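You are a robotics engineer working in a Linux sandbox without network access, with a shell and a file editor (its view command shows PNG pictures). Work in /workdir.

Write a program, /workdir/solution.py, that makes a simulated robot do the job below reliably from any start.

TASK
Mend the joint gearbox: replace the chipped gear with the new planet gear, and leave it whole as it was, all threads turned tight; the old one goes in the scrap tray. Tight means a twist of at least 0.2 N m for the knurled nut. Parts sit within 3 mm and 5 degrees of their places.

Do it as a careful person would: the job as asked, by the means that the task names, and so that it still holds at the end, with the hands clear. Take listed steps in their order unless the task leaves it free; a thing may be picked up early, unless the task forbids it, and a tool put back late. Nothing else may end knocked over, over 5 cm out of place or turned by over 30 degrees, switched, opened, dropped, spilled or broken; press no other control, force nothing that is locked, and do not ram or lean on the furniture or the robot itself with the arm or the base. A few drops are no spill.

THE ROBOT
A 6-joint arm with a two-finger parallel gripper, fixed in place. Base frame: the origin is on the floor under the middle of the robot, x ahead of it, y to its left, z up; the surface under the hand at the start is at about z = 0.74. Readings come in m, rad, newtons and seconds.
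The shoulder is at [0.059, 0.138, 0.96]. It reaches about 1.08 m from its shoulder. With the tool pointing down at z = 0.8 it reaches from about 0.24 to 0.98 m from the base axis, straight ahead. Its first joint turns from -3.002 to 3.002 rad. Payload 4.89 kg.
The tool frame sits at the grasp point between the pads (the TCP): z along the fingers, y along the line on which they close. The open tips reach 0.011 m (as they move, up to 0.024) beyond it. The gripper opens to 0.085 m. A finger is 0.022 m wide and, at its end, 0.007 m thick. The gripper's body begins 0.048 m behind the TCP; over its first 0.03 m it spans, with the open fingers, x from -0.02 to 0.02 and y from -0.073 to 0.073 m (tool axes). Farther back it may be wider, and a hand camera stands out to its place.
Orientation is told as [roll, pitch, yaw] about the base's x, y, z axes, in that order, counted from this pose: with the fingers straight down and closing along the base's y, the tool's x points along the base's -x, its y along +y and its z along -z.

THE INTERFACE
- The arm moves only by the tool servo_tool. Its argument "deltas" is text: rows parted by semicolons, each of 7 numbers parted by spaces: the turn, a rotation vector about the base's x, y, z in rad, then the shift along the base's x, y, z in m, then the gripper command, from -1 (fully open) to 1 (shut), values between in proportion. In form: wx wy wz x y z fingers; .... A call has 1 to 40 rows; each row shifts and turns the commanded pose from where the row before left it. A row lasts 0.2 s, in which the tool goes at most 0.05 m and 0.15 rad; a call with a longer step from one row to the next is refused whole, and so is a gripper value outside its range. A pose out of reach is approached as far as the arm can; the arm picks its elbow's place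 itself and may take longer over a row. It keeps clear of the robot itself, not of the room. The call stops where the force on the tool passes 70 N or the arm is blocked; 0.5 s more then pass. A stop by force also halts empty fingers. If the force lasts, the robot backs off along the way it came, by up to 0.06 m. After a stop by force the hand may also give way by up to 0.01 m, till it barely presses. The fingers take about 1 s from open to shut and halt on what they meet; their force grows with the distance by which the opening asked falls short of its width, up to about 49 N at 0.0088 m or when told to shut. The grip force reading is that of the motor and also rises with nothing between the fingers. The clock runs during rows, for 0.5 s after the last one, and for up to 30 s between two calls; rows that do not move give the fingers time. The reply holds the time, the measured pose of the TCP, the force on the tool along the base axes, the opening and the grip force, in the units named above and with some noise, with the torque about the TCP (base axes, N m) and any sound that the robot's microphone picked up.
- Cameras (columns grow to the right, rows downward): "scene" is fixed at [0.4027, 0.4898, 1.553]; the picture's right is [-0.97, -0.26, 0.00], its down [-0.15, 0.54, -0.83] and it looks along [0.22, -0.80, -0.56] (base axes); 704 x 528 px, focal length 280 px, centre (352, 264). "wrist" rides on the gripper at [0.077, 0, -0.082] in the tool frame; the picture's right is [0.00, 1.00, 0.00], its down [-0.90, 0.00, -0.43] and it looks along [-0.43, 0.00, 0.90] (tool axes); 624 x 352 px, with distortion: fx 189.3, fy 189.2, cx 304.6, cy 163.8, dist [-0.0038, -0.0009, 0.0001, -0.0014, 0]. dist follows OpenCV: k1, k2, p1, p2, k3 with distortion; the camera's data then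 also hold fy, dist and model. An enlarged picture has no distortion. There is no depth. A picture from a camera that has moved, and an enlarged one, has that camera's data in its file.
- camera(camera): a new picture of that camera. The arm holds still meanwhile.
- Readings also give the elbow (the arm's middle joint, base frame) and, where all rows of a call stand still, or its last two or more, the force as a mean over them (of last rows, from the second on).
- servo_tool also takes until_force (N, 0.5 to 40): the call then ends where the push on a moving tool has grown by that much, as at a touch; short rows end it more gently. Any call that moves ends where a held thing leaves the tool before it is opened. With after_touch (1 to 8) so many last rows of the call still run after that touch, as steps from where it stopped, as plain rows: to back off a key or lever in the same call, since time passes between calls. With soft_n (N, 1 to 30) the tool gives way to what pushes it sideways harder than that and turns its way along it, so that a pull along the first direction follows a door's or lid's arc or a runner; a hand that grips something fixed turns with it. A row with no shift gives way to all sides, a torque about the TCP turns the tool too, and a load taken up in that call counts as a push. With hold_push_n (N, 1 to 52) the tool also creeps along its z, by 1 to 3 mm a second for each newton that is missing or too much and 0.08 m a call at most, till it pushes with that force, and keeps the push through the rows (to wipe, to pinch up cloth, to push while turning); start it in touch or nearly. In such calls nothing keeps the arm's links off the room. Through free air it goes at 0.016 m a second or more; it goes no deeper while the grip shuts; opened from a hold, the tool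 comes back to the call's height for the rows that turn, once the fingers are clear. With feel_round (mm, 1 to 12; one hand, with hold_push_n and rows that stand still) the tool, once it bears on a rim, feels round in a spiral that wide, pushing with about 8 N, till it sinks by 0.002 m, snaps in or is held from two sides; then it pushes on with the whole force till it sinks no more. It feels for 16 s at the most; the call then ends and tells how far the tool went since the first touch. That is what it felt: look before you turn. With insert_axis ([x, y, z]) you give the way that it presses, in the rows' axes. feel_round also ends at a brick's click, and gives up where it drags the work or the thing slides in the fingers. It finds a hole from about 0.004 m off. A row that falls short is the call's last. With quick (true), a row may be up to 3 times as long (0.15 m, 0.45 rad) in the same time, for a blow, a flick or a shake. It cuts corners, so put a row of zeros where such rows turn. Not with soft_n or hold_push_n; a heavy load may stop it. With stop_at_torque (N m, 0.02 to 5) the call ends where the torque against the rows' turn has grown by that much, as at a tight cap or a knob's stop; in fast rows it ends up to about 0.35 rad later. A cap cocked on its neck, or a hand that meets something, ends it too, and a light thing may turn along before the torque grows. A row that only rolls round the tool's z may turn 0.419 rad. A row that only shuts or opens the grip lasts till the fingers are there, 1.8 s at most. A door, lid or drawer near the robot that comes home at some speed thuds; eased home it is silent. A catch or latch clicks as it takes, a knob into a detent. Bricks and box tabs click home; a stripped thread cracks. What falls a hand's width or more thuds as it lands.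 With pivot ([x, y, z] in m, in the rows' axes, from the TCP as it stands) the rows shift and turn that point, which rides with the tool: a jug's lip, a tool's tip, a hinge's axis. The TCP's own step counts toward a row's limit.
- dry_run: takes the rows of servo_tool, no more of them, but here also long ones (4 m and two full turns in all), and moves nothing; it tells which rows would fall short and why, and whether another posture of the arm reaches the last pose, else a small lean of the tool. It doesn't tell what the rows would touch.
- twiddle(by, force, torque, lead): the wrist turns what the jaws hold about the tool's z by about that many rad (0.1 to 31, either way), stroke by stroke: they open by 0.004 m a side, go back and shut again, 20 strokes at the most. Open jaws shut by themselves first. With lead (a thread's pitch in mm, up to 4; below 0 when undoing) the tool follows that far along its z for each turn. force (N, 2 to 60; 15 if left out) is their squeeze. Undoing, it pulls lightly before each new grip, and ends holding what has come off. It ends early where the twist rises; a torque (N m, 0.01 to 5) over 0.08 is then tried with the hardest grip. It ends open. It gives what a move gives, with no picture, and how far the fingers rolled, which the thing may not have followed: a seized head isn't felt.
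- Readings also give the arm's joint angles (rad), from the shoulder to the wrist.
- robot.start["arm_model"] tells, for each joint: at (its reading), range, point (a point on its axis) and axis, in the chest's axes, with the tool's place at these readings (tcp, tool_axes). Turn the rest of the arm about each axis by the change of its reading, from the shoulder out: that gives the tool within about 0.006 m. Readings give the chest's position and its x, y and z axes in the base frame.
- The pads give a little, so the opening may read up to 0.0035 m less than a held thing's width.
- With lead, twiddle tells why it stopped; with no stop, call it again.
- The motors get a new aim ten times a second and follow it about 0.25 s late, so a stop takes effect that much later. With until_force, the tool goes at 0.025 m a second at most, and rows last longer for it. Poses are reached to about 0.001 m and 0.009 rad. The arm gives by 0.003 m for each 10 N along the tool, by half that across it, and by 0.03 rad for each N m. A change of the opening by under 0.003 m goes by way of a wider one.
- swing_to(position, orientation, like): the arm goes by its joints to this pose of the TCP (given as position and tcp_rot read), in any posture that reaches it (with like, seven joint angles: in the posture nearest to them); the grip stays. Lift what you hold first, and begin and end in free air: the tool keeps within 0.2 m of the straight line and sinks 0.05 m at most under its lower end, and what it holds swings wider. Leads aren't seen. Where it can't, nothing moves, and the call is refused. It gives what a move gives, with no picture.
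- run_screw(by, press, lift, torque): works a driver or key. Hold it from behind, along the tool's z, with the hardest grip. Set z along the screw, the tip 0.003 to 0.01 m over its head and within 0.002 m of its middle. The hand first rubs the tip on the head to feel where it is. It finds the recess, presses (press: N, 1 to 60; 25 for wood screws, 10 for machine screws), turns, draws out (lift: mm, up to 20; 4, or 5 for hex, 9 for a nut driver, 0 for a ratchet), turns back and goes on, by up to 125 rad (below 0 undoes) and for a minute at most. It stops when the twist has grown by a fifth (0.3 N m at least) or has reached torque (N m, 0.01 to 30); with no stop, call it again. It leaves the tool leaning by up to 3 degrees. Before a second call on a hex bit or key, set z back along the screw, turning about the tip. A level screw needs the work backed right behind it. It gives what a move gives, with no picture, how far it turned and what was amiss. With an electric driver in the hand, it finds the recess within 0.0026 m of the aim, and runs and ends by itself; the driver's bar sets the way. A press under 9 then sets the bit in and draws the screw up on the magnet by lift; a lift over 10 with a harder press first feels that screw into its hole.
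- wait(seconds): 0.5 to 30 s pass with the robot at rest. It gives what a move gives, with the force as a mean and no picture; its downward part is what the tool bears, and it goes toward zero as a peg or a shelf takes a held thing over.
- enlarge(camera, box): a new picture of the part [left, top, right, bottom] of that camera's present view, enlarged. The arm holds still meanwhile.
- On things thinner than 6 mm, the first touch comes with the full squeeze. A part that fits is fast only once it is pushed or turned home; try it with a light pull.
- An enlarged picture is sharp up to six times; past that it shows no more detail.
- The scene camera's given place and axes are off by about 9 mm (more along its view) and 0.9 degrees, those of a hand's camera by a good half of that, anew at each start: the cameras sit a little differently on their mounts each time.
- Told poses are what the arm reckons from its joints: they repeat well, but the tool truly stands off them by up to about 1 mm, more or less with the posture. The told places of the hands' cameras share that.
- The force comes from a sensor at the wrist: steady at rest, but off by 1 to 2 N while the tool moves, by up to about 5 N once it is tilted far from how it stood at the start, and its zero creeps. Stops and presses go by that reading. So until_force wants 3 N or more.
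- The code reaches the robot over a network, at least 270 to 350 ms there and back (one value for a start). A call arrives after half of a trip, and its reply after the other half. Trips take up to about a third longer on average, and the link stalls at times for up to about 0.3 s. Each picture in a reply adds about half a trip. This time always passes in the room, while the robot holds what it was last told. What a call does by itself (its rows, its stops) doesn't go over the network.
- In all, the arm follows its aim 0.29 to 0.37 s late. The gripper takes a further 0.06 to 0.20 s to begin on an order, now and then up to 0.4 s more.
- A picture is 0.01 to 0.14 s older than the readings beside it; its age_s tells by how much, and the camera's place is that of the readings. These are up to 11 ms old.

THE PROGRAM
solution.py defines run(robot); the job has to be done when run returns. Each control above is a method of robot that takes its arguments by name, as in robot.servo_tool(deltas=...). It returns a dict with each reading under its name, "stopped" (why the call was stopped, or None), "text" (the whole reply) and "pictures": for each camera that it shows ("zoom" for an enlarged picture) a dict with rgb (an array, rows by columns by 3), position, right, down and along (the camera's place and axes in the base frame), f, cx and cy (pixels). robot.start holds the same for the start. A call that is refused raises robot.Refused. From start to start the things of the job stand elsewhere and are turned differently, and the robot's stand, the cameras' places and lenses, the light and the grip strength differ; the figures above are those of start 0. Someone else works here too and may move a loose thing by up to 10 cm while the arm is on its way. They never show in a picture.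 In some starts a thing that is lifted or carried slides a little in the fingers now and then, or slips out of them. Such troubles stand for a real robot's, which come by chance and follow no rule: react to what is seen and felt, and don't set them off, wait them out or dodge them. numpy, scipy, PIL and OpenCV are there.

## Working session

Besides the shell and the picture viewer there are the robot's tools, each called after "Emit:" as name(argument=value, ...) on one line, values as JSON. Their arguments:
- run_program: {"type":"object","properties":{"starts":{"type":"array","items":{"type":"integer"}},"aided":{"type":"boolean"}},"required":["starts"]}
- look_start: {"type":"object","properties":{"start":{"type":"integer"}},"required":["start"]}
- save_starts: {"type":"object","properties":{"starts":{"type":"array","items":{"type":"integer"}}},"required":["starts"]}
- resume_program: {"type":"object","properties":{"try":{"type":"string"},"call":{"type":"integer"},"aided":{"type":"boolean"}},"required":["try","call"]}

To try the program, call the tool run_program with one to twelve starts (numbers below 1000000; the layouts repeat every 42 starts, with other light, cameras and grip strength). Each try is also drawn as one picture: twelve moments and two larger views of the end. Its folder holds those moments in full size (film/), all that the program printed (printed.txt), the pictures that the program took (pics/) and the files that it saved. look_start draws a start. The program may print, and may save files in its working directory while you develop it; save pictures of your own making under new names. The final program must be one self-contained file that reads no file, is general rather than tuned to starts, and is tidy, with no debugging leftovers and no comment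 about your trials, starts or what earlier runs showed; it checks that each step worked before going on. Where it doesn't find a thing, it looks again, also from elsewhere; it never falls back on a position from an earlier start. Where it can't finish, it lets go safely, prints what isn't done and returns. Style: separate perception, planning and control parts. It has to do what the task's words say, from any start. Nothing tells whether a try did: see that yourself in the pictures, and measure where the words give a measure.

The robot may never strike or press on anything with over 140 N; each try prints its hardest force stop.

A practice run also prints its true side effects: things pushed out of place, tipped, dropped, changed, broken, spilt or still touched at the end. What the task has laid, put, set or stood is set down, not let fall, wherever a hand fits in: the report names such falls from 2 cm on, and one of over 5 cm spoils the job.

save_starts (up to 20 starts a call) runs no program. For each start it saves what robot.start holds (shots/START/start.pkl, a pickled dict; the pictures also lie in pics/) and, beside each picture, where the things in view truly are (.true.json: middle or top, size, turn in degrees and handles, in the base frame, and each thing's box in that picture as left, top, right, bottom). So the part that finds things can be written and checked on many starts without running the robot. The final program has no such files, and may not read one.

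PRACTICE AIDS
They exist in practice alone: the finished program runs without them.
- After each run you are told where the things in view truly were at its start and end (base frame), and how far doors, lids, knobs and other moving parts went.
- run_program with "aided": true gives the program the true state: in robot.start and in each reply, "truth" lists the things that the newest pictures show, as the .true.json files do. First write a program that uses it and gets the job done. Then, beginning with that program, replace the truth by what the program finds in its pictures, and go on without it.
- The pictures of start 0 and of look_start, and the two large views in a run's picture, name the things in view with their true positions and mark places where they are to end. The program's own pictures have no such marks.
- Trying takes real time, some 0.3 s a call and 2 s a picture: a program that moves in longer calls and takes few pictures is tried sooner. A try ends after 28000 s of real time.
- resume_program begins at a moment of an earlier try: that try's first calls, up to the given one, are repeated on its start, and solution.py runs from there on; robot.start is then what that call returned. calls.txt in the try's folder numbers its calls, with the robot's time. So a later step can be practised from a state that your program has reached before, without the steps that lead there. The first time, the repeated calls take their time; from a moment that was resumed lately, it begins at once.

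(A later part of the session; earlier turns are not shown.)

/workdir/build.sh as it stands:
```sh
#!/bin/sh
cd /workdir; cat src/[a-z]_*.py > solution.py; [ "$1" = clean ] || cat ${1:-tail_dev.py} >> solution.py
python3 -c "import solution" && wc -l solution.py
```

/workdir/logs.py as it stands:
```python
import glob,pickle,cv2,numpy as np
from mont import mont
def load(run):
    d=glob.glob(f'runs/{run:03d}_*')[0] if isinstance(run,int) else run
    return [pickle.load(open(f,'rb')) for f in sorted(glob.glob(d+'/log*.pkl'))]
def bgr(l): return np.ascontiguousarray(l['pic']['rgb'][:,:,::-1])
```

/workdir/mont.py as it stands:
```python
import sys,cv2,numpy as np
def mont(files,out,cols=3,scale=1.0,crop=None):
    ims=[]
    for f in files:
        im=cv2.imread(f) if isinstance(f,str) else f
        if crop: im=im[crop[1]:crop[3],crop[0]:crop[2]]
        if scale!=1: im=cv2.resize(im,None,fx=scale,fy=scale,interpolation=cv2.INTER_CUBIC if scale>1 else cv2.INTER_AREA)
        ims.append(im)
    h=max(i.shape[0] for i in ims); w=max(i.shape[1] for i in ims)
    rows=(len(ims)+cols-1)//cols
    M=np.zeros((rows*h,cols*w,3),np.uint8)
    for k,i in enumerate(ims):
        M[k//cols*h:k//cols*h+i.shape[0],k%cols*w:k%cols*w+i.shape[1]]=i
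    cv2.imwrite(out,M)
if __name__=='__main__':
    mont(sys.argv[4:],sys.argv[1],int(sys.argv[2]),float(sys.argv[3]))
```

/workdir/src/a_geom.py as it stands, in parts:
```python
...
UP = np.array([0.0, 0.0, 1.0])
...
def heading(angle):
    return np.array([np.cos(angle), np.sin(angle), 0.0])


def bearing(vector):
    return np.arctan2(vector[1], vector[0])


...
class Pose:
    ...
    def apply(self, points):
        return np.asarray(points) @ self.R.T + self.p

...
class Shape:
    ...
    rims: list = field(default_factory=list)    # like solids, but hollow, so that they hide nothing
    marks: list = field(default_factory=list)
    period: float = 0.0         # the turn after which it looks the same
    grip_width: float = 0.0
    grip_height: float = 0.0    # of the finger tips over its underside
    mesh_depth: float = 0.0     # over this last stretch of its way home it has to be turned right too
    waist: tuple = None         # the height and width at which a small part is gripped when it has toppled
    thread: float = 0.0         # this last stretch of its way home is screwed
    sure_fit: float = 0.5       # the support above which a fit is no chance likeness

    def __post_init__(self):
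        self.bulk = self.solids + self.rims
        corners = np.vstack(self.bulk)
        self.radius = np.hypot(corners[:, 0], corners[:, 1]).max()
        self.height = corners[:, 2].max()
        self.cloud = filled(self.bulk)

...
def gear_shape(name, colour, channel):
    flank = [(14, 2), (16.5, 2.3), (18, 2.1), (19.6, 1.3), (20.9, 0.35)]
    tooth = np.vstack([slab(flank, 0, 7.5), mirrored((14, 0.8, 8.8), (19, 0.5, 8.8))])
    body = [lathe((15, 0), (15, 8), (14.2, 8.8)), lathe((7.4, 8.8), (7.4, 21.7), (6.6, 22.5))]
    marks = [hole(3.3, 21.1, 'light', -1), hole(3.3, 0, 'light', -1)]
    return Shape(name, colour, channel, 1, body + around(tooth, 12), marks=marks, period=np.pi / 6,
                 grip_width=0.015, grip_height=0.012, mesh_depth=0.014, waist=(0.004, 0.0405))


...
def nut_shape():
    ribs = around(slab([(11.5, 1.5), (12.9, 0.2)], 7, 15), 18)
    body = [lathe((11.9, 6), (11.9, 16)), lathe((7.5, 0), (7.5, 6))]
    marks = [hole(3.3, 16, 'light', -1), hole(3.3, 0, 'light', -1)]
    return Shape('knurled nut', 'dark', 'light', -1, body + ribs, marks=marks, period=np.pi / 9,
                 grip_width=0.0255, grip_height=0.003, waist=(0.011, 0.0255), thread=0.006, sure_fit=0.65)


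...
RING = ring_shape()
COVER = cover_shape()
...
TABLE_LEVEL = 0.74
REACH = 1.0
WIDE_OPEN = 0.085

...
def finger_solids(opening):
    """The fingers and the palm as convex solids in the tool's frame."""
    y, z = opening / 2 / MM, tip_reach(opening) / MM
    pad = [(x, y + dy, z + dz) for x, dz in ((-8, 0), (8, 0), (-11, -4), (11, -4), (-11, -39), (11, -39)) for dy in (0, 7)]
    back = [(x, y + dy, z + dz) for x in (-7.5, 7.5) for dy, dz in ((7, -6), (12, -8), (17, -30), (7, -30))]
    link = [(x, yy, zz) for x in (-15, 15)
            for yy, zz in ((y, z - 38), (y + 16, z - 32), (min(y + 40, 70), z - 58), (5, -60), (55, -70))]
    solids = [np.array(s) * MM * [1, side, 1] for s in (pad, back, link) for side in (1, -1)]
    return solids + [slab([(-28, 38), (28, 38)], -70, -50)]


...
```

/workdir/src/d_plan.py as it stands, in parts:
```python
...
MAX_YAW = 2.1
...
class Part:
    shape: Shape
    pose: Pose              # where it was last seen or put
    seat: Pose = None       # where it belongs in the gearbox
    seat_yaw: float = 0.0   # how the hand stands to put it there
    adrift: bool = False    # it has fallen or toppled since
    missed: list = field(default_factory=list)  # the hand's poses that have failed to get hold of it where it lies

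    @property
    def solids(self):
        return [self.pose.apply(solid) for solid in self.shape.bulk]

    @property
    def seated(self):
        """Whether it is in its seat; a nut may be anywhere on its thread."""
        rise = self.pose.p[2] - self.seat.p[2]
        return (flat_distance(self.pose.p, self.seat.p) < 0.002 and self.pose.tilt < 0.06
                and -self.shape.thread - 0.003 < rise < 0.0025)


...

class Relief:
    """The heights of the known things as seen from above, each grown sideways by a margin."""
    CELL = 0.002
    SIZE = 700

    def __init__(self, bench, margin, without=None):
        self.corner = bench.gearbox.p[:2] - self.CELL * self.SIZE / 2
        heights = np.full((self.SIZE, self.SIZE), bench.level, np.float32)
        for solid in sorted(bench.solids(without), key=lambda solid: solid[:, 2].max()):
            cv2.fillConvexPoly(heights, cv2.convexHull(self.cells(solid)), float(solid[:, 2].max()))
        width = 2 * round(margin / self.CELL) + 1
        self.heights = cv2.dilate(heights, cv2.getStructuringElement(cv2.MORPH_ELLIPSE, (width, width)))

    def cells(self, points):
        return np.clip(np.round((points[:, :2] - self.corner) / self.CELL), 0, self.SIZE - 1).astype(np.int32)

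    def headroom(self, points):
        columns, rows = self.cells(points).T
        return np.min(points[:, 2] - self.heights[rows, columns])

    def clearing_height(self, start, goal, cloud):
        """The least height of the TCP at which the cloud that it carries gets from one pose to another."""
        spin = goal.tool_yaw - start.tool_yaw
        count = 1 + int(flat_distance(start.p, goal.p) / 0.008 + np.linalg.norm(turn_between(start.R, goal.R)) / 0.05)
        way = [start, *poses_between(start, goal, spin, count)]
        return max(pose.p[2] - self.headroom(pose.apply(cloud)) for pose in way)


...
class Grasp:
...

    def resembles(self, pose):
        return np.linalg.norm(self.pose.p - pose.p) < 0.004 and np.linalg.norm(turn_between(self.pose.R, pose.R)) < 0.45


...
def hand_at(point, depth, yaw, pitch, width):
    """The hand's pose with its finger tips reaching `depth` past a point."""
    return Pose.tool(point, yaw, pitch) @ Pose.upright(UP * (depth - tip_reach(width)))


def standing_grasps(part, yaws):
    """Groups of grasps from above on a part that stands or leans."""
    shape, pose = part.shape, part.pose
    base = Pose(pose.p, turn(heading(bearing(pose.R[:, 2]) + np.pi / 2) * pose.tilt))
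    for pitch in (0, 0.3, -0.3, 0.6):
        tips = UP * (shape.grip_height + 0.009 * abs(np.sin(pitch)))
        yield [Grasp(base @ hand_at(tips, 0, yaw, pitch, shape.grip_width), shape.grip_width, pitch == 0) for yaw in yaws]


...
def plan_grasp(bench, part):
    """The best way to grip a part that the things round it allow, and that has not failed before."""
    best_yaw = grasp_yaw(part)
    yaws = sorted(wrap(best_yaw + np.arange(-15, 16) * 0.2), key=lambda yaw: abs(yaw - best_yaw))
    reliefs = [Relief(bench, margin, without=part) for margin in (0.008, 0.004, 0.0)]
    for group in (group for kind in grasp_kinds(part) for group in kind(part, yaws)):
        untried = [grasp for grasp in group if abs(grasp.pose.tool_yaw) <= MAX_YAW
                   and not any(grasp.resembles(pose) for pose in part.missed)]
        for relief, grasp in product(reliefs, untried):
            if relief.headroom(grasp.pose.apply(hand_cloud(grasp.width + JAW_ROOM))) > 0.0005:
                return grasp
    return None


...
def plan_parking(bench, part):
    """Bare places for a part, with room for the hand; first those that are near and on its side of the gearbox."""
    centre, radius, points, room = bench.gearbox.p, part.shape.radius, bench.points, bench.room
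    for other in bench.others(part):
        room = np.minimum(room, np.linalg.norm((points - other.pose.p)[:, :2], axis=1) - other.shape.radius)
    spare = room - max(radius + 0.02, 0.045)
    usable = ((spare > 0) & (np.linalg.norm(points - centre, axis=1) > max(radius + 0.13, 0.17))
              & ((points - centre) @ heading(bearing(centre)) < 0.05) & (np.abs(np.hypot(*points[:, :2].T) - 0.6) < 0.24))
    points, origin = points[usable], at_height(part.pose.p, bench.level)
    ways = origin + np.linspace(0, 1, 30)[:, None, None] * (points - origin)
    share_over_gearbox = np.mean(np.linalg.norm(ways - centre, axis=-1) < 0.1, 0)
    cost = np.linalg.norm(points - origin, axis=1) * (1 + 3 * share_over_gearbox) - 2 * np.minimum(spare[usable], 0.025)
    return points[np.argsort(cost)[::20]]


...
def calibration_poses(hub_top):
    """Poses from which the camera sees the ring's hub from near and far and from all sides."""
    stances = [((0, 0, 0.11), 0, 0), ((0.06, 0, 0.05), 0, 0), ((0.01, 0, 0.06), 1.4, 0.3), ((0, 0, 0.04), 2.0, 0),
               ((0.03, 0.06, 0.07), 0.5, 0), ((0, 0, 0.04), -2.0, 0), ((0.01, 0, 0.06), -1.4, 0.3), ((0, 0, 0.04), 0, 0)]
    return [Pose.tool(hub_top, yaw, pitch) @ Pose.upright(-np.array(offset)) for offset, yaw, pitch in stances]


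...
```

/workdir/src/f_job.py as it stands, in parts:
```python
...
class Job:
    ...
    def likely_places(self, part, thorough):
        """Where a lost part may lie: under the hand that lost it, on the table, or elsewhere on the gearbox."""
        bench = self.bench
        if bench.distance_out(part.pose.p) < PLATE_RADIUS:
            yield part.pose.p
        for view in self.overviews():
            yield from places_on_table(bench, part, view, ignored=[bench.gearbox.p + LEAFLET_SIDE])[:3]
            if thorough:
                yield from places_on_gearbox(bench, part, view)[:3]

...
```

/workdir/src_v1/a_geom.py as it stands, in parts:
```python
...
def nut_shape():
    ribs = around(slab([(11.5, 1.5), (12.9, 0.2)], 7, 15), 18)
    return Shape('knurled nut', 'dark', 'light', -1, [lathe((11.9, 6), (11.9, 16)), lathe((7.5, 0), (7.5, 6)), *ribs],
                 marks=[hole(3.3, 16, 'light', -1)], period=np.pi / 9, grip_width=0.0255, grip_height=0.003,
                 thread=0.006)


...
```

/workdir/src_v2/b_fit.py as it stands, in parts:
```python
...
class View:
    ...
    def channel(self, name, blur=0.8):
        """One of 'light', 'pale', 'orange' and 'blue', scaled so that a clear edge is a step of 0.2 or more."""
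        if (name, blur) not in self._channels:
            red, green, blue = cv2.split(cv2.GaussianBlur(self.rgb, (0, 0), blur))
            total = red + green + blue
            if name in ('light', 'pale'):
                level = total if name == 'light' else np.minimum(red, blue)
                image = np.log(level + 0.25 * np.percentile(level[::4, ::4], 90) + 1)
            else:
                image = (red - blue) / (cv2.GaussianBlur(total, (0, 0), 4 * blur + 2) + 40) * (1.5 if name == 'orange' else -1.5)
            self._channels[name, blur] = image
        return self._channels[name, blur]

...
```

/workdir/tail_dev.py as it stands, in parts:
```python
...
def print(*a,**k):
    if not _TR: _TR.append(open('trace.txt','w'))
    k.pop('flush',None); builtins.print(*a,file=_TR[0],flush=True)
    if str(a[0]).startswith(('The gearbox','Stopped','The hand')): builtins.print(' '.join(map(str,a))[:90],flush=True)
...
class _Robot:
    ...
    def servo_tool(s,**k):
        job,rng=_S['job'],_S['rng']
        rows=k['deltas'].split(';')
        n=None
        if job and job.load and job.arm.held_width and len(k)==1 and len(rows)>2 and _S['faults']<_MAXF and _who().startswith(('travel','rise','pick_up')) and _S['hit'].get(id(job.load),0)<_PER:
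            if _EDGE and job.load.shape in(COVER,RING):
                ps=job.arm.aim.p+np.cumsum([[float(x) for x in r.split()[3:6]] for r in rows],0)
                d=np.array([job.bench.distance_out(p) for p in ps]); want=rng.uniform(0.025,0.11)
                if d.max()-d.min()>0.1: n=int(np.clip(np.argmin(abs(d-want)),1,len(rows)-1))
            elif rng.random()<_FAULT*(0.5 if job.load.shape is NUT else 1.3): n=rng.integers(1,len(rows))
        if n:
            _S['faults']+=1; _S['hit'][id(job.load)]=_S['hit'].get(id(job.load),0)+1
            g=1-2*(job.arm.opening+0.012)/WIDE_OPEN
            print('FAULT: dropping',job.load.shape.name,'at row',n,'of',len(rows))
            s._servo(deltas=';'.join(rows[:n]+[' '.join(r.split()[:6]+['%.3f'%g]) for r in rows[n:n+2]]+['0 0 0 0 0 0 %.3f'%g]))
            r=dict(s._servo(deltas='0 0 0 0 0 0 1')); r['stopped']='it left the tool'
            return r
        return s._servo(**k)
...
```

```bash
cd /workdir && python3 - <<'E'
import glob,re
for f in sorted(glob.glob('runs/01[0-7]_*/trace.txt')):
    L=open(f).read().split('\n')
    for i,l in enumerate(L):
        if 'slipped out' in l and not any('FAULT' in x for x in L[max(0,i-5):i]):
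            j=max(k for k in range(i) if 'take_hold' in L[k])
            k=min(k for k in range(j+1,i) if re.search(r'o0\.\d|left the tool',L[k])) if any(re.search(r'o0\.\d|left the tool',L[k]) for k in range(j+1,i)) else i-1
            g=lambda s: re.match(r'#\d+ t(\d+) (\S+) \[([^\]]*)\]',s).groups()
            try: a,b=g(L[j]),g(L[k])
            except Exception: continue
            print(f.split('/')[1],l[4:16],'dt',int(b[0])-int(a[0]),b[1][:28],[round(float(y)-float(x)) for x,y in zip(a[2].split(),b[2].split())],re.findall(r'row \d+',L[k]))
E
python3 - <<'E'
import glob,cv2,sys
sys.path.insert(0,'/workdir')
from mont import mont
from logs import bgr
import pickle
ims=[]
for s in (3,5,6,8,13,15):
    fs=sorted(glob.glob(f'/workdir/runs/017_start{s}/log*.pkl'))
    ds=[pickle.load(open(f,'rb')) for f in fs[-40:]]
    ins=[d for d in ds if d['tag'].startswith('inspect')]
    ims.append(cv2.resize(bgr(ins[-1] if s in (8,13,15) else [d for d in ds if d['tag'].startswith('overviews')][-3]),(624,352)))
mont(ims,'/tmp/a.png',3)
E
```

```text
014_start3 knurled nut: dt 11 travel<set_down<park [-143, -18, -86] []
015_start2 bearing cove dt 10 travel<set_down<park [-93, 41, 136] ['row 11']
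016_start0 knurled nut: dt 10 travel<set_down<park [-71, 176, -77] ['row 11']
016_start1 knurled nut: dt 4 pick_up<pick_up_squarely<ins [0, 0, 13] []
016_start2 bearing cove dt 3 pick_up<persist<take_off [0, 0, 30] ['row 8']
016_start7 knurled nut: dt 4 pick_up<pick_up_squarely<ins [0, 0, 13] []
017_start11 bearing cove dt 0 take_hold<take_hold<pick_up [0, 0, 0] []
```

View /tmp/a.png

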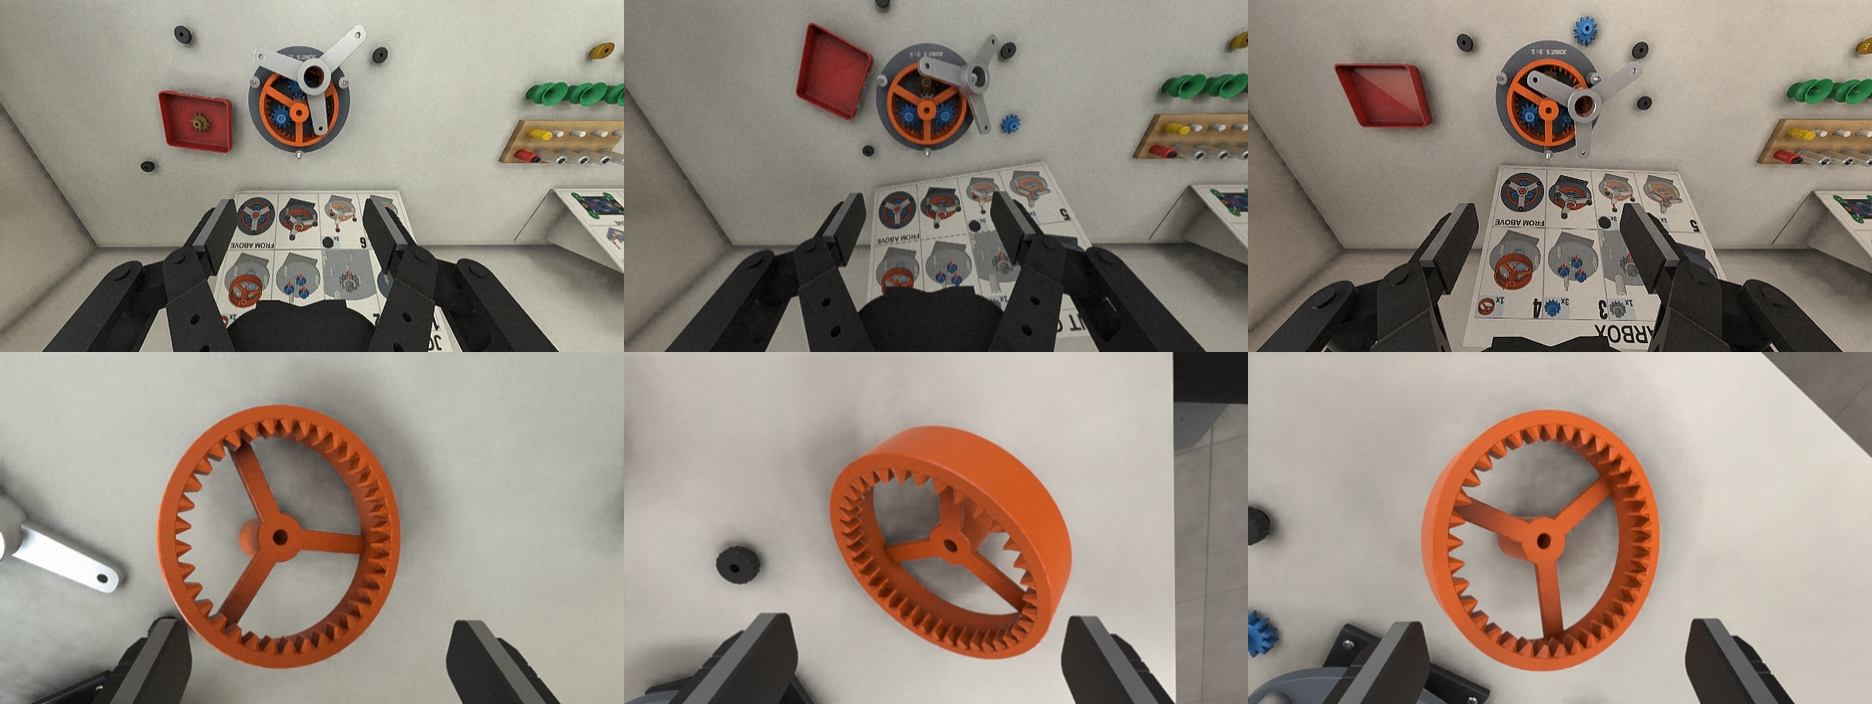

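```bash
cd /workdir && python3 - <<'E'
def sub(path, old, new):
    s=open(path).read()
    assert s.count(old)==1, (path, old[:60], s.count(old))
    open(path,'w').write(s.replace(old,new))
A,F,P,C,J='src/a_geom.py','src/c_find.py','src/d_plan.py','src/e_ctrl.py','src/f_job.py'
sub(P,"""class Relief:""","""def places_on_way(bench, part):
    \"\"\"Where a large part crossed the gearbox on its way to or from its last place.\"\"\"
    outwards = heading(bearing(part.pose.p - bench.gearbox.p))
    return [bench.gearbox.p + radius * outwards for radius in (0.06, 0.035, 0.085)]


class Relief:""")
sub(J,"""            yield part.pose.p
""","""            yield part.pose.p
        if thorough and not part.shape.waist:
            yield from places_on_way(bench, part)
""")
sub(A,"""    sure_fit: float = 0.5 ""","""    sure_fit: float = 0.65""")
sub(A,"""mesh_depth=0.014, waist=(0.004, 0.0405))""","""mesh_depth=0.014, waist=(0.004, 0.0405), sure_fit=0.5)""")
sub(A,"""thread=0.006, sure_fit=0.65)""","""thread=0.006)""")
sub('tail_dev.py',"job.load.shape in(COVER,RING)","job.load.shape in(COVER,)")
E
./build.sh; grep -n "sure_fit" src/*; grep -h "fit_fallen \(ring\|bearing\)" runs/01[4-7]*/trace.txt | python3 -c "
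import sys,re,numpy as np
good=[];bad=[]
for l in sys.stdin:
    m=re.search(r'fit_fallen (\w+) \w+ \[([^\]]*)\].*S([\d.]+) .*TRUE \[([^\]]*)\].* t(\d+)',l)
    if not m: continue
    t=re.search(r'TILT(\d+)',l); t=int(t.group(1)) if t else 0
    p=np.array(m.group(2).split(),float); q=np.array(m.group(4).split(),float)
    (good if np.hypot(*(p[:2]-q))<24 and abs(t-int(m.group(5)))<3 else bad).append(float(m.group(3)))
print(sorted(good)); print(sorted(bad)[-15:])"
```

```text
1682 solution.py
src/a_geom.py:172:    sure_fit: float = 0.65      # the support above which a fit is no chance likeness
src/a_geom.py:196:                 grip_width=0.015, grip_height=0.012, mesh_depth=0.014, waist=(0.004, 0.0405), sure_fit=0.5)
src/f_job.py:172:        if fit.support < shape.sure_fit:
[0.34, 0.4, 0.73, 0.73, 0.75, 0.81, 0.81, 0.82, 0.82, 0.82, 0.83, 0.83, 0.83, 0.84, 0.84, 0.84, 0.84, 0.84, 0.84, 0.85, 0.85, 0.85, 0.85, 0.85, 0.86, 0.86, 0.86, 0.86, 0.86, 0.86, 0.86, 0.86, 0.86, 0.87, 0.87, 0.87, 0.87, 0.87, 0.88, 0.88, 0.88, 0.88, 0.88, 0.88, 0.88, 0.88, 0.88, 0.88, 0.89, 0.89, 0.89, 0.89, 0.89, 0.9, 0.9, 0.91, 0.91, 0.91, 0.91, 0.91, 0.92, 0.92, 0.92, 0.92, 0.92, 0.93, 0.93, 0.93, 0.94, 0.95, 0.95, 0.95, 0.96]
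[0.4, 0.4, 0.4, 0.42, 0.42, 0.42, 0.42, 0.43, 0.48, 0.49, 0.5, 0.52, 0.56, 0.57, 0.75]
```

Emit:
run_program(starts=[3,5,6,8,13,15,17,12], aided=true)

```text
start 3: the program ran to its end; ended at 1052 s after 434 calls; force stops 0; side effects: none; picture: runs/018_start3/film.png
truly, at the start (base frame, m): sun gear middle [0.64, 0.227, 0.809], turned -90.0 degrees; planet gear middle [0.549, 0.118, 0.751], turned -100.0 degrees; planet gear middle [0.658, 0.196, 0.809], turned -75.0 degrees; planet gear middle [0.658, 0.259, 0.809], turned -75.0 degrees; ring gear middle [0.64, 0.228, 0.831], turned -90.0 degrees; bearing cover middle [0.657, 0.227, 0.843], turned -90.0 degrees; knurled nut middle [0.719, 0.227, 0.848], turned -90.0 degrees; knurled nut middle [0.6, 0.296, 0.848], turned -90.0 degrees; knurled nut middle [0.6, 0.159, 0.848], turned -90.0 degrees; chipped gear middle [0.604, 0.226, 0.809], turned -75.0 degrees; scrap top [0.681, 0.019, 0.744], turned -98.0 degrees; scrap tray middle [0.681, 0.019, 0.755], turned -98.0 degrees
truly, at the end (base frame, m): sun gear middle [0.64, 0.227, 0.809], turned -90.0 degrees; planet gear middle [0.604, 0.227, 0.809], turned -105.0 degrees; planet gear middle [0.658, 0.196, 0.809], turned -75.0 degrees; planet gear middle [0.658, 0.259, 0.809], turned -75.0 degrees; ring gear middle [0.64, 0.227, 0.831], turned -90.0 degrees; bearing cover middle [0.657, 0.228, 0.843], turned -90.0 degrees; knurled nut middle [0.719, 0.228, 0.848], turned -178.0 degrees; knurled nut middle [0.6, 0.296, 0.848], turned 169.0 degrees; knurled nut middle [0.601, 0.159, 0.848], turned -174.0 degrees; chipped gear middle [0.682, 0.018, 0.755], turned -73.0 degrees; scrap top [0.681, 0.019, 0.744], turned -98.0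 degrees; scrap tray middle [0.681, 0.019, 0.755], turned -98.0 degrees
The gearbox is mended.

start 5: the program ran to its end; ended at 1262 s after 415 calls; force stops 0; side effects: none; picture: runs/018_start5/film.png
truly, at the start (base frame, m): sun gear middle [0.64, 0.277, 0.809], turned -90.0 degrees; planet gear middle [0.692, 0.458, 0.751], turned 150.0 degrees; planet gear middle [0.658, 0.246, 0.809], turned -75.0 degrees; planet gear middle [0.658, 0.309, 0.809], turned -75.0 degrees; ring gear middle [0.64, 0.278, 0.831], turned -90.0 degrees; bearing cover middle [0.657, 0.277, 0.843], turned -90.0 degrees; knurled nut middle [0.719, 0.277, 0.848], turned -90.0 degrees; knurled nut middle [0.6, 0.346, 0.848], turned -90.0 degrees; knurled nut middle [0.6, 0.209, 0.848], turned -90.0 degrees; chipped gear middle [0.604, 0.276, 0.809], turned -75.0 degrees; scrap top [0.594, 0.104, 0.744], turned 152.0 degrees
truly, at the end (base frame, m): 
Stopped: the bearing cover is nowhere to be seen. Not done: put back the bearing cover; pu

start 6: the program ran to its end; ended at 1067 s after 457 calls; force stops 0; side effects: none; picture: runs/018_start6/film.png
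truly, at the start (base frame, m): sun gear middle [0.79, 0.077, 0.809], turned -90.0 degrees; planet gear middle [0.678, 0.14, 0.751], turned -154.0 degrees; planet gear middle [0.808, 0.046, 0.809], turned -75.0 degrees; ring gear middle [0.79, 0.078, 0.831], turned -90.0 degrees; bearing cover middle [0.807, 0.077, 0.843], turned -90.0 degrees; knurled nut middle [0.869, 0.077, 0.848], turned -90.0 degrees; knurled nut middle [0.75, 0.146, 0.848], turned -90.0 degrees; knurled nut middle [0.75, 0.009, 0.848], turned -90.0 degrees; chipped gear middle [0.754, 0.076, 0.809], turned -75.0 degrees; scrap top [0.785, -0.228, 0.744], turned -90.0 degrees
truly, at the end (base frame, m): sun gear middle [0.79, 0.077, 0.809], turned -90.0 degrees; planet gear middle [0.754, 0.078, 0.809], turned -166.0 degrees; planet gear middle [0.808, 0.046, 0.809], turned -76.0 degrees; planet gear middle [0.808, 0.108, 0.809], turned -76.0 degrees; ring gear middle [0.79, 0.077, 0.831], turned -91.0 degrees; bearing cover middle [0.808, 0.077, 0.843], turned -90.0 degrees; knurled nut middle [0.869, 0.077, 0.848], turned -173.0 degrees; knurled nut middle [0.751, 0.146, 0.848], turned -172.0 degrees; knurled nut middle [0.75, 0.009, 0.848], turned -161.0 degrees; chipped gear middle [0.786, -0.229, 0.755], turned -74.0 degrees; scrap top [0.785, -0.228, 0.744], turned -90.0 degrees; leaflet middle [1.037, 0.171, 0.873], turned -92.0 degrees
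The gearbox is mended.

start 8: the program ran to its end; ended at 491 s after 190 calls; force stops 0; side effects: none; picture: runs/018_start8/film.png
truly, at the start (base frame, m): planet gear middle [0.644, -0.03, 0.751], turned -122.0 degrees; planet gear middle [0.808, 0.096, 0.809], turned -75.0 degrees; planet gear middle [0.808, 0.159, 0.809], turned -75.0 degrees; ring gear middle [0.79, 0.128, 0.831], turned -90.0 degrees; bearing cover middle [0.807, 0.127, 0.843], turned -90.0 degrees; knurled nut middle [0.869, 0.127, 0.848], turned -90.0 degrees; knurled nut middle [0.75, 0.196, 0.848], turned -90.0 degrees; knurled nut middle [0.75, 0.059, 0.848], turned -90.0 degrees; chipped gear middle [0.754, 0.126, 0.809], turned -75.0 degrees; scrap top [0.785, -0.178, 0.744], turned -90.0 degrees
truly, at the end (base frame, m): sun gear middle [0.79, 0.128, 0.809], turned -90.0 degrees; planet gear middle [0.644, -0.03, 0.751], turned -122.0 degrees; planet gear middle [0.808, 0.096, 0.809], turned -76.0 degrees; planet gear middle [0.808, 0.158, 0.809], turned -77.0 degrees; ring gear middle [0.79, 0.127, 0.831], turned -91.0 degrees; bearing cover middle [0.821, 0.259, 0.78], turned -69.0 degrees; knurled nut middle [0.838, -0.037, 0.748], turned -126.0 degrees; knurled nut middle [0.706, 0.276, 0.748], turned -132.0 degrees; knurled nut middle [0.73, -0.031, 0.748], turned -120.0 degrees; chipped gear middle [0.754, 0.127, 0.809], turned -76.0 degrees; scrap top [0.785, -0.178, 0.744], turned -90.0 degrees
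Stopped: too much went wrong with the bearing cover. Not done: take off the bearing cover;

start 13: the program ran to its end; ended at 1022 s after 428 calls; force stops 0; side effects: none; picture: runs/018_start13/film.png
truly, at the start (base frame, m): sun gear middle [0.74, 0.127, 0.809], turned -90.0 degrees; planet gear middle [0.786, -0.048, 0.751], turned -141.0 degrees; planet gear middle [0.758, 0.159, 0.809], turned -75.0 degrees; ring gear middle [0.74, 0.128, 0.831], turned -90.0 degrees; bearing cover middle [0.757, 0.127, 0.843], turned -90.0 degrees; knurled nut middle [0.819, 0.127, 0.848], turned -90.0 degrees; knurled nut middle [0.7, 0.196, 0.848], turned -90.0 degrees; knurled nut middle [0.7, 0.059, 0.848], turned -90.0 degrees; chipped gear middle [0.704, 0.126, 0.809], turned -75.0 degrees; scrap top [0.735, -0.178, 0.744], turned -90.0 degrees
truly, at the end (base frame, m): sun gear middle [0.74, 0.127, 0.809], turned -90.0 degrees; planet gear middle [0.704, 0.127, 0.809], turned -135.0 degrees; planet gear middle [0.758, 0.096, 0.809], turned -75.0 degrees; planet gear middle [0.758, 0.159, 0.809], turned -75.0 degrees; ring gear middle [0.74, 0.127, 0.831], turned -90.0 degrees; bearing cover middle [0.757, 0.127, 0.843], turned -90.0 degrees; knurled nut middle [0.819, 0.127, 0.848], turned -170.0 degrees; knurled nut middle [0.7, 0.196, 0.848], turned 37.0 degrees; knurled nut middle [0.7, 0.059, 0.848], turned -166.0 degrees; chipped gear middle [0.736, -0.179, 0.755], turned -71.0 degrees; scrap top [0.735, -0.178, 0.744], turned -90.0 degrees
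The gearbox is mended.

start 15: the program ran to its end; ended at 993 s after 422 calls; force stops 0; side effects: none; picture: runs/018_start15/film.png
truly, at the start (base frame, m): planet gear middle [0.724, 0.053, 0.751], turned -114.0 degrees; planet gear middle [0.758, 0.209, 0.809], turned -75.0 degrees; ring gear middle [0.74, 0.178, 0.831], turned -90.0 degrees; bearing cover middle [0.757, 0.177, 0.843], turned -90.0 degrees; knurled nut middle [0.819, 0.177, 0.848], turned -90.0 degrees; knurled nut middle [0.7, 0.246, 0.848], turned -90.0 degrees; knurled nut middle [0.7, 0.109, 0.848], turned -90.0 degrees; chipped gear middle [0.704, 0.176, 0.809], turned -75.0 degrees; scrap top [0.735, -0.127, 0.744], turned -90.0 degrees
truly, at the end (base frame, m): sun gear middle [0.74, 0.177, 0.809], turned -90.0 degrees; planet gear middle [0.704, 0.177, 0.809], turned 164.0 degrees; planet gear middle [0.758, 0.146, 0.809], turned -75.0 degrees; planet gear middle [0.758, 0.209, 0.809], turned -75.0 degrees; ring gear middle [0.74, 0.177, 0.831], turned -90.0 degrees; bearing cover middle [0.757, 0.177, 0.843], turned -90.0 degrees; knurled nut middle [0.819, 0.177, 0.848], turned -170.0 degrees; knurled nut middle [0.7, 0.246, 0.848], turned -178.0 degrees; knurled nut middle [0.7, 0.109, 0.848], turned -167.0 degrees; chipped gear middle [0.735, -0.129, 0.755], turned -75.0 degrees; scrap top [0.735, -0.128, 0.744], turned -90.0 degrees; leaflet middle [0.983, 0.277, 0.873], turned -93.0 degrees
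The gearbox is mended.

start 17: the program ran to its end; ended at 1051 s after 442 calls; force stops 0; side effects: none; picture: runs/018_start17/film.png
truly, at the start (base frame, m): sun gear middle [0.69, 0.077, 0.809], turned -90.0 degrees; planet gear middle [0.572, 0.052, 0.751], turned -172.0 degrees; planet gear middle [0.708, 0.109, 0.809], turned -75.0 degrees; ring gear middle [0.69, 0.077, 0.831], turned -90.0 degrees; bearing cover middle [0.707, 0.077, 0.843], turned -90.0 degrees; knurled nut middle [0.769, 0.077, 0.848], turned -90.0 degrees; knurled nut middle [0.65, 0.146, 0.848], turned -90.0 degrees; knurled nut middle [0.65, 0.009, 0.848], turned -90.0 degrees; chipped gear middle [0.654, 0.076, 0.809], turned -75.0 degrees; scrap top [0.606, -0.095, 0.744], turned 23.0 degrees; scrap tray middle [0.606, -0.095, 0.755], turned 23.0 degrees
truly, at the end (base frame, m): sun gear middle [0.69, 0.077, 0.809], turned -90.0 degrees; planet gear middle [0.654, 0.078, 0.809], turned -165.0 degrees; planet gear middle [0.708, 0.046, 0.809], turned -75.0 degrees; planet gear middle [0.708, 0.109, 0.809], turned -75.0 degrees; ring gear middle [0.69, 0.078, 0.831], turned -90.0 degrees; bearing cover middle [0.707, 0.078, 0.843], turned -90.0 degrees; knurled nut middle [0.769, 0.078, 0.848], turned -165.0 degrees; knurled nut middle [0.65, 0.146, 0.848], turned -173.0 degrees; knurled nut middle [0.65, 0.009, 0.848], turned -156.0 degrees; chipped gear middle [0.606, -0.096, 0.755], turned -75.0 degrees; scrap top [0.606, -0.095, 0.744], turned 23.0 degrees; scrap tray middle [0.606, -0.095, 0.755], turned 23.0 degrees
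The gearbox is mended.

start 12: the program ran to its end; ended at 1050 s after 446 calls; force stops 0; side effects: none; picture: runs/018_start12/film.png
truly, at the start (base frame, m): sun gear middle [0.69, 0.227, 0.809], turned -90.0 degrees; planet gear middle [0.58, 0.224, 0.751], turned -156.0 degrees; planet gear middle [0.708, 0.196, 0.809], turned -75.0 degrees; planet gear middle [0.708, 0.259, 0.809], turned -75.0 degrees; ring gear middle [0.69, 0.228, 0.831], turned -90.0 degrees; bearing cover middle [0.707, 0.227, 0.843], turned -90.0 degrees; knurled nut middle [0.769, 0.227, 0.848], turned -90.0 degrees; knurled nut middle [0.65, 0.296, 0.848], turned -90.0 degrees; knurled nut middle [0.65, 0.159, 0.848], turned -90.0 degrees; chipped gear middle [0.654, 0.226, 0.809], turned -75.0 degrees; scrap top [0.612, 0.08, 0.744], turned -175.0 degrees; scrap tray middle [0.612, 0.08, 0.755], turned -175.0 degrees
truly, at the end (base frame, m): sun gear middle [0.69, 0.227, 0.809], turned -90.0 degrees; planet gear middle [0.654, 0.228, 0.809], turned -106.0 degrees; planet gear middle [0.708, 0.196, 0.809], turned -76.0 degrees; planet gear middle [0.708, 0.258, 0.809], turned -76.0 degrees; ring gear middle [0.69, 0.227, 0.831], turned -91.0 degrees; bearing cover middle [0.707, 0.227, 0.843], turned -90.0 degrees; knurled nut middle [0.769, 0.227, 0.848], turned -176.0 degrees; knurled nut middle [0.65, 0.296, 0.848], turned 177.0 degrees; knurled nut middle [0.65, 0.159, 0.848], turned -173.0 degrees; chipped gear middle [0.612, 0.079, 0.755], turned -74.0 degrees; scrap top [0.612, 0.08, 0.744], turned -175.0 degrees; scrap tray middle [0.612, 0.08, 0.755], turned -175.0 degrees
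The gearbox is mended.
```

```bash
cd /workdir && grep -A45 "FAULT" runs/018_start8/trace.txt | grep -vE "open_to" | cut -c1-175 | head -48; echo; grep -E "FAULT|fit_fallen|^The |^Stopped" runs/018_start5/trace.txt | cut -c1-165 | head -14; tail -5 runs/018_start5/trace.txt | cut -c1-200
```

```text
FAULT: dropping bearing cover at row 1 of 13
#131 t342 travel<set_down<park [771.3 200.7 897.8] [0.1 0.  0.4] F [ 0.9 -0.5  0.1] Tz 0.01 o60.4/0 
#132 t344 travel<set_down<park [771.3 200.5 897.8] [0.1 0.  0.4] F [0.2 0.  0.1] Tz 0.01 o0.0/34 
#133 t346 travel<set_down<park [771.4 200.3 899. ] [0.1 0.  0.4] F [0.5 0.2 0. ] Tz 0.02 o0.0/34 
The bearing cover: it slipped out of the fingers.
#134 t347 rise<free_hand<persist [771.4 200.4 928.6] [ 0.1 -0.1  0.4] F [ 0.3  0.3 -0.7] Tz -0.01 o0.0/34 
#136 t354 travel<inspect<locate [ 771.3  200.2 1021.8] [   0.    -0.1 -115.7] F [ 0.4  0.2 -0.4] Tz -0.01 o85.1/0 
#138 t358 travel<inspect<locate [ 771.3  200.2 1021.8] [  0.1  -0.2 -35.4] F [ 0.3  0.6 -0.3] Tz 0.0 o85.1/0 
   L23 fit_fallen bearing cover [786.  178.3 814.9] y-39.1 t[16.1  4.2] TILT17 S0.41 d [ 14.8 -22.   16.5] TRUE [821. 259.] z0.699 y-69.0 t42 cpu27
#140 t387 travel<overviews<likely_places [ 679.3  128.1 1090.2] [0.1 0.1 0. ] F [ 0.9  0.2 -0.2] Tz -0.01 o85.1/0 
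   L25 places bearing cover [[802.0, 268.0, 740.0], [785.0, -158.0, 740.0]]
#142 t392 travel<inspect<locate [803.  267.4 924.3] [  -0.3   -0.2 -120.4] F [0.7 0.  0.5] Tz 0.02 o85.1/0 
#144 t395 travel<inspect<locate [802.9 267.5 924.1] [ -0.1   0.  -40. ] F [ 0.4  0.3 -0.1] Tz 0.01 o85.1/0 
   L26 fit_fallen bearing cover [802.3 250.4 778. ] y13.2 t[11.  36.6] TILT42 S0.93 d [  0.1 -17.4  37.6] TRUE [821. 259.] z0.699 y-69.0 t42 cpu11
#147 t412 travel<reach_round<pick_up [811.7 285.4 878.2] [-36.   15.5   4.1] F [ 2.8 -0.1  0.8] Tz -0.27 o60.4/0 out of reach, approached as far as the arm can: row 13 (row 13
#148 t416 feel<travel<reach_round [773.6 272.9 877.7] [-36.2  15.7   3.9] F [3.7 0.2 0.6] Tz -0.34 o60.4/0 
The bearing cover: the arm did not get there.
#149 t417 rise<free_hand<persist [773.8 272.6 907.1] [-36.1  15.7   4. ] F [ 2.6  0.3 -0.2] Tz -0.24 o60.4/0 
#150 t419 travel<examine<locate [808.9 271.2 860.5] [-37.5  19.5   6.3] F [2.7 0.4 1. ] Tz -0.26 o60.4/0 
   L28 fit_standing bearing cover [802.4 250.8 777.5] y13.2 t[11.  36.6] TILT42 S0.89 d [ 0.1  0.4 -0.4] TRUE [821. 259.] z0.699 y-69.0 t42 
#152 t422 travel<reach_round<pick_up [809.5 278.3 859.9] [-37.5  19.4   6.8] F [ 3.1 -0.4  1.1] Tz -0.32 o60.4/0 out of reach, approached as far as the arm can: row 1 (row 1: 
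#153 t425 feel<travel<reach_round [771.5 265.8 860.3] [-37.6  19.2   6.6] F [3.1 0.  0.8] Tz -0.3 o60.4/0 
The bearing cover: the arm did not get there.
#154 t426 rise<free_hand<persist [771.2 265.8 890.6] [-37.5  19.1   6.7] F [3.  0.  0.8] Tz -0.31 o60.4/0 
#155 t428 travel<examine<locate [808.3 271.3 860.2] [-38.2  19.4   6.5] F [2.9 0.2 1.3] Tz -0.28 o60.4/0 
   L29 fit_standing bearing cover [802.3 250.5 777.6] y13.2 t[11.  36.6] TILT42 S0.91 d [-0.1 -0.3  0. ] TRUE [821. 259.] z0.699 y-69.0 t42 
#157 t430 travel<reach_round<pick_up [809.2 278.  860. ] [-38.1  19.    6.5] F [ 2.7 -0.7  0.7] Tz -0.28 o60.4/0 out of reach, approached as far as the arm can: row 1 (row 1: 
#158 t434 feel<travel<reach_round [771.4 265.8 859.8] [-38.1  18.9   6.5] F [3.4 0.2 0.3] Tz -0.31 o60.4/0 
The bearing cover: the arm did not get there.
#159 t435 rise<free_hand<persist [771.1 265.8 890.4] [-38.   18.9   6.6] F [ 2.9 -0.4 -0.3] Tz -0.31 o60.4/0 
#160 t437 travel<examine<locate [809.1 271.5 860.5] [-37.5  19.3   6.2] F [ 2.3 -0.1  0.9] Tz -0.23 o60.4/0 
   L30 fit_standing bearing cover [802.4 250.7 777.4] y13.2 t[11.  36.6] TILT42 S0.92 d [ 0.1  0.2 -0.2] TRUE [821. 259.] z0.699 y-69.0 t42 
#162 t439 travel<reach_round<pick_up [809.1 278.5 859.7] [-37.6  19.4   6.7] F [ 3.  -0.6  0.8] Tz -0.31 o60.4/0 out of reach, approached as far as the arm can: row 1 (row 1: 
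#163 t443 feel<travel<reach_round [771.3 266.4 860.1] [-37.7  19.2   6.6] F [ 3.6 -0.2  0.7] Tz -0.37 o60.4/0 
The bearing cover: the arm did not get there.
#164 t444 rise<free_hand<persist [770.6 265.9 889.9] [-37.6  19.1   6.6] F [ 3.  -0.5  0.4] Tz -0.32 o60.4/0 
#165 t446 travel<examine<locate [809.1 271.6 861.2] [-38.1  19.4   6.5] F [ 3.  -0.2  1. ] Tz -0.32 o60.4/0 
   L31 fit_standing bearing cover [802.4 250.9 777.5] y13.2 t[11.  36.6] TILT42 S0.90 d [-0.   0.1  0.1] TRUE [821. 259.] z0.699 y-69.0 t42 
#167 t448 travel<reach_round<pick_up [809.8 278.8 859.3] [-38.   19.    6.5] F [2.6 0.  0.6] Tz -0.25 o60.4/0 out of reach, approached as far as the arm can: row 1 (row 1: joi
#168 t452 feel<travel<reach_round [772.1 266.3 859.5] [-38.   19.    6.4] F [3.1 0.  0.6] Tz -0.31 o60.4/0 
The bearing cover: the arm did not get there.
#169 t453 rise<free_hand<persist [772.1 266.1 890.1] [-38.   18.9   6.5] F [2.4 0.  0.5] Tz -0.25 o60.4/0 
#170 t454 travel<examine<locate [808.5 272.1 860.3] [-37.5  19.5   6.6] F [ 2.5 -0.2  0.7] Tz -0.26 o60.4/0 
   L32 fit_standing bearing cover [802.4 250.7 777.7] y13.2 t[11.  36.6] TILT42 S0.88 d [ 0.  -0.2  0.2] TRUE [821. 259.] z0.699 y-69.0 t42 

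FAULT: dropping bearing cover at row 3 of 9
The bearing cover: it slipped out of the fingers.
   L24 fit_fallen bearing cover [516.4 315.7 773.5] y-29.2 t[-32.2  17.7] TILT40 S0.89 d [16.8 -9.2 34.1] TRUE [521. 312.] z0.74 y-119.0 t40 cpu12
FAULT: dropping bearing cover at row 5 of 9
The bearing cover: it slipped out of the fingers.
   L42 fit_fallen bearing cover [615.3 276.3 826.8] y2.1 t[-42.4   2.3] TILT48 S0.37 d [ 19.1 -22.6  29.4] TRUE [381. 339.] z0.74 y-101.0 t180 cpu24
   L45 fit_fallen bearing cover [593.5 142.6 770.1] y-26.9 t[ 14.4 -25.2] TILT30 S0.37 d [-14.8 -12.1  30.7] TRUE [381. 339.] z0.74 y-101.0 t180 cpu10
   L47 fit_fallen bearing cover [397.5 336.4 754. ] y-71.4 t[ 0.1 -0.3] S0.63 d [-24.    4.7  14.6] TRUE [381. 339.] z0.74 y-101.0 t180 cpu10
   L50 fit_fallen bearing cover [602.5 149.4 775.7] y-36.3 t[  0.7 -40.9] TILT46 S0.36 d [-21.6  -8.   36.2] TRUE [381. 339.] z0.74 y-101.0 t180 cpu11
   L53 fit_fallen bearing cover [411.8 334.  759.7] y43.8 t[44.3 -3.3] TILT51 S0.23 d [-27.6   4.9  20.3] TRUE [381. 339.] z0.74 y-101.0 t180 cpu10
   L56 fit_fallen bearing cover [620.6 279.  853. ] y4.0 t[ 19. -16.] TILT26 S0.40 d [ 24.4 -19.9  55.6] TRUE [381. 339.] z0.74 y-101.0 t180 cpu21
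   L58 fit_fallen bearing cover [613.5 284.3 836.4] y4.8 t[-40.3  10.7] TILT47 S0.40 d [ 27.6 -19.4  38.9] TRUE [381. 339.] z0.74 y-101.0 t180 cpu20
   L60 fit_fallen bearing cover [627.3 286.2 845.2] y-7.2 t[22.  34.4] TILT46 S0.42 d [18.8 -6.9 47.8] TRUE [381. 339.] z0.74 y-101.0 t180 cpu22
   L62 fit_fallen bearing cover [575.3 302.2 856.1] y4.5 t[24.9 -0.7] TILT26 S0.34 d [ 12.  -12.2  58.7] TRUE [381. 339.] z0.74 y-101.0 t180 cpu21
#412 t1235 travel<inspect<locate [ 627.9  238.7 1021.5] [ 0.   0.3 40.3] F [-1.3 -0.7  0.1] Tz -0.01 o85.3/0 
   L107 fit_fallen bearing cover [636.7 241.3 807.2] y0.1 t[ 13.7 -23.2] TILT28 S0.46 d [9.6 2.4 9.8]  cpu23
Stopped: the bearing cover is nowhere to be seen. Not done: put back the bearing cover; put back nut 1 and turn it tight; put back nut 2 and turn it tight; put back nut 3 and turn it tight.
#414 t1260 rise<free_hand<withdraw [ 627.8  238.5 1050.7] [ 0.   0.2 40.2] F [-1.1 -0.3 -0.3] Tz -0.02 o85.3/0 
#415 t1262 travel<withdraw<<module> [ 530.9  278.4 1089.2] [ 0.1 -0.2  0.2] F [ 0.  -0.4  0. ] Tz -0.02 o85.3/0 
```

```bash
cd /workdir && python3 - <<'E'
def sub(path, old, new):
    s=open(path).read()
    assert s.count(old)==1, (path, old[:60], s.count(old))
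    open(path,'w').write(s.replace(old,new))
A,F,P,C,J='src/a_geom.py','src/c_find.py','src/d_plan.py','src/e_ctrl.py','src/f_job.py'
sub(P,"""    def resembles(self, pose):""","""    @property
    def within_reach(self):
        wrist = self.pose.apply(-UP * 0.32)
        return abs(self.pose.tool_yaw) <= MAX_YAW and np.linalg.norm(wrist - SHOULDER) < ARM_LENGTH

    def resembles(self, pose):""")
sub(P,"""        untried = [grasp for grasp in group if abs(grasp.pose.tool_yaw) <= MAX_YAW
                   and not any(grasp.resembles(pose) for pose in part.missed)]
""","""        untried = [grasp for grasp in group if grasp.within_reach and not any(map(grasp.resembles, part.missed))]
""")
sub(A,"""REACH = 1.0
""","""SHOULDER = np.array([0.059, 0.0, 0.96])     # on the axis of the arm's first joint
ARM_LENGTH = 0.925                          # from there to the wrist
REACH = 1.0
""")
E
./build.sh clean; python3 -m pyflakes solution.py 2>&1 | head; awk 'length>120{print FILENAME": "FNR": "length}' solution.py; python3 - <<'E'
import ast,re
src=open('/workdir/solution.py').read()
t=ast.parse(src)
names=[n.name for n in ast.walk(t) if isinstance(n,(ast.FunctionDef,ast.ClassDef))]
for n in t.body:
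    if isinstance(n,ast.Assign): names+= [x.id for x in n.targets if isinstance(x,ast.Name)]
    if isinstance(n,ast.ImportFrom): names+=[a.name for a in n.names]
print([n for n in names if len(re.findall(r'\b'+n+r'\b',src))<2])
E
```

```text
1604 solution.py
python3.13: No module named pyflakes
solution.py: 270: 123
solution.py: 347: 129
solution.py: 776: 122
solution.py: 888: 122
solution.py: 921: 121
['run', '__matmul__', '__post_init__']
```

```bash
cd /workdir && python3 - <<'E'
def sub(path, old, new):
    s=open(path).read()
    assert s.count(old)==1, (path, old[:60], s.count(old))
    open(path,'w').write(s.replace(old,new))
A,B,F,P,C,J='src/a_geom.py','src/b_fit.py','src/c_find.py','src/d_plan.py','src/e_ctrl.py','src/f_job.py'
sub(A,"""    pad = [(x, y + dy, z + dz) for x, dz in ((-8, 0), (8, 0), (-11, -4), (11, -4), (-11, -39), (11, -39)) for dy in (0, 7)]
""","""    pad = [(side * x, y + dy, z + dz) for x, dz in ((8, 0), (11, -4), (11, -39)) for side in (-1, 1) for dy in (0, 7)]
""")
sub(B,"""                image = (red - blue) / (cv2.GaussianBlur(total, (0, 0), 4 * blur + 2) + 40) * (1.5 if name == 'orange' else -1.5)
""","""                warmth = 1.5 * (red - blue) / (cv2.GaussianBlur(total, (0, 0), 4 * blur + 2) + 40)
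                image = warmth if name == 'orange' else -warmth
""")
sub(P,"""        yield [Grasp(base @ hand_at(tips, 0, yaw, pitch, shape.grip_width), shape.grip_width, pitch == 0) for yaw in yaws]
""","""        yield [Grasp(base @ hand_at(tips, 0, yaw, pitch, width), width, pitch == 0) for yaw in yaws]
""")
sub(P,"""    shape, pose = part.shape, part.pose
    base = """,'''    shape, pose, width = part.shape, part.pose, part.shape.grip_width
    base = ''')
sub(P,"""    usable = ((spare > 0) & (np.linalg.norm(points - centre, axis=1) > max(radius + 0.13, 0.17))
              & ((points - centre) @ heading(bearing(centre)) < 0.05) & (np.abs(np.hypot(*points[:, :2].T) - 0.6) < 0.24))
""","""    beside_gearbox = np.linalg.norm(points - centre, axis=1) > max(radius + 0.13, 0.17)
    not_behind_it = (points - centre) @ heading(bearing(centre)) < 0.05
    in_easy_reach = np.abs(np.linalg.norm(points[:, :2], axis=1) - 0.6) < 0.24
    usable = (spare > 0) & beside_gearbox & not_behind_it & in_easy_reach
""")
sub(P,"""    stances = [((0, 0, 0.11), 0, 0), ((0.06, 0, 0.05), 0, 0), ((0.01, 0, 0.06), 1.4, 0.3), ((0, 0, 0.04), 2.0, 0),
               ((0.03, 0.06, 0.07), 0.5, 0), ((0, 0, 0.04), -2.0, 0), ((0.01, 0, 0.06), -1.4, 0.3), ((0, 0, 0.04), 0, 0)]
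""","""    stances = [((0, 0, 0.11), 0, 0), ((0.06, 0, 0.05), 0, 0), ((0.01, 0, 0.06), 1.4, 0.3),
               ((0, 0, 0.04), 2.0, 0), ((0.03, 0.06, 0.07), 0.5, 0), ((0, 0, 0.04), -2.0, 0),
               ((0.01, 0, 0.06), -1.4, 0.3), ((0, 0, 0.04), 0, 0)]
""")
sub(J,"""        \"\"\"Finds a part, also if it has fallen or someone has moved it.\"\"\"""","""        \"\"\"Finds a part, also if it has fallen or someone has moved it; looks twice, as it may move meanwhile.\"\"\"""")
E
./build.sh clean; awk 'length>120{print FILENAME": "FNR": "length}' solution.py; grep -n "print(" solution.py
```

```text
1608 solution.py
1168:                print(f'The {part.shape.name}: {mishap}.')
1602:        print('The gearbox is mended.')
1604:        print(f'Stopped: {failure}. Not done: ' + '; '.join(name for name, _ in steps) + '.')
1608:        print(f'The hand could not be taken clear: {failure}.')
```

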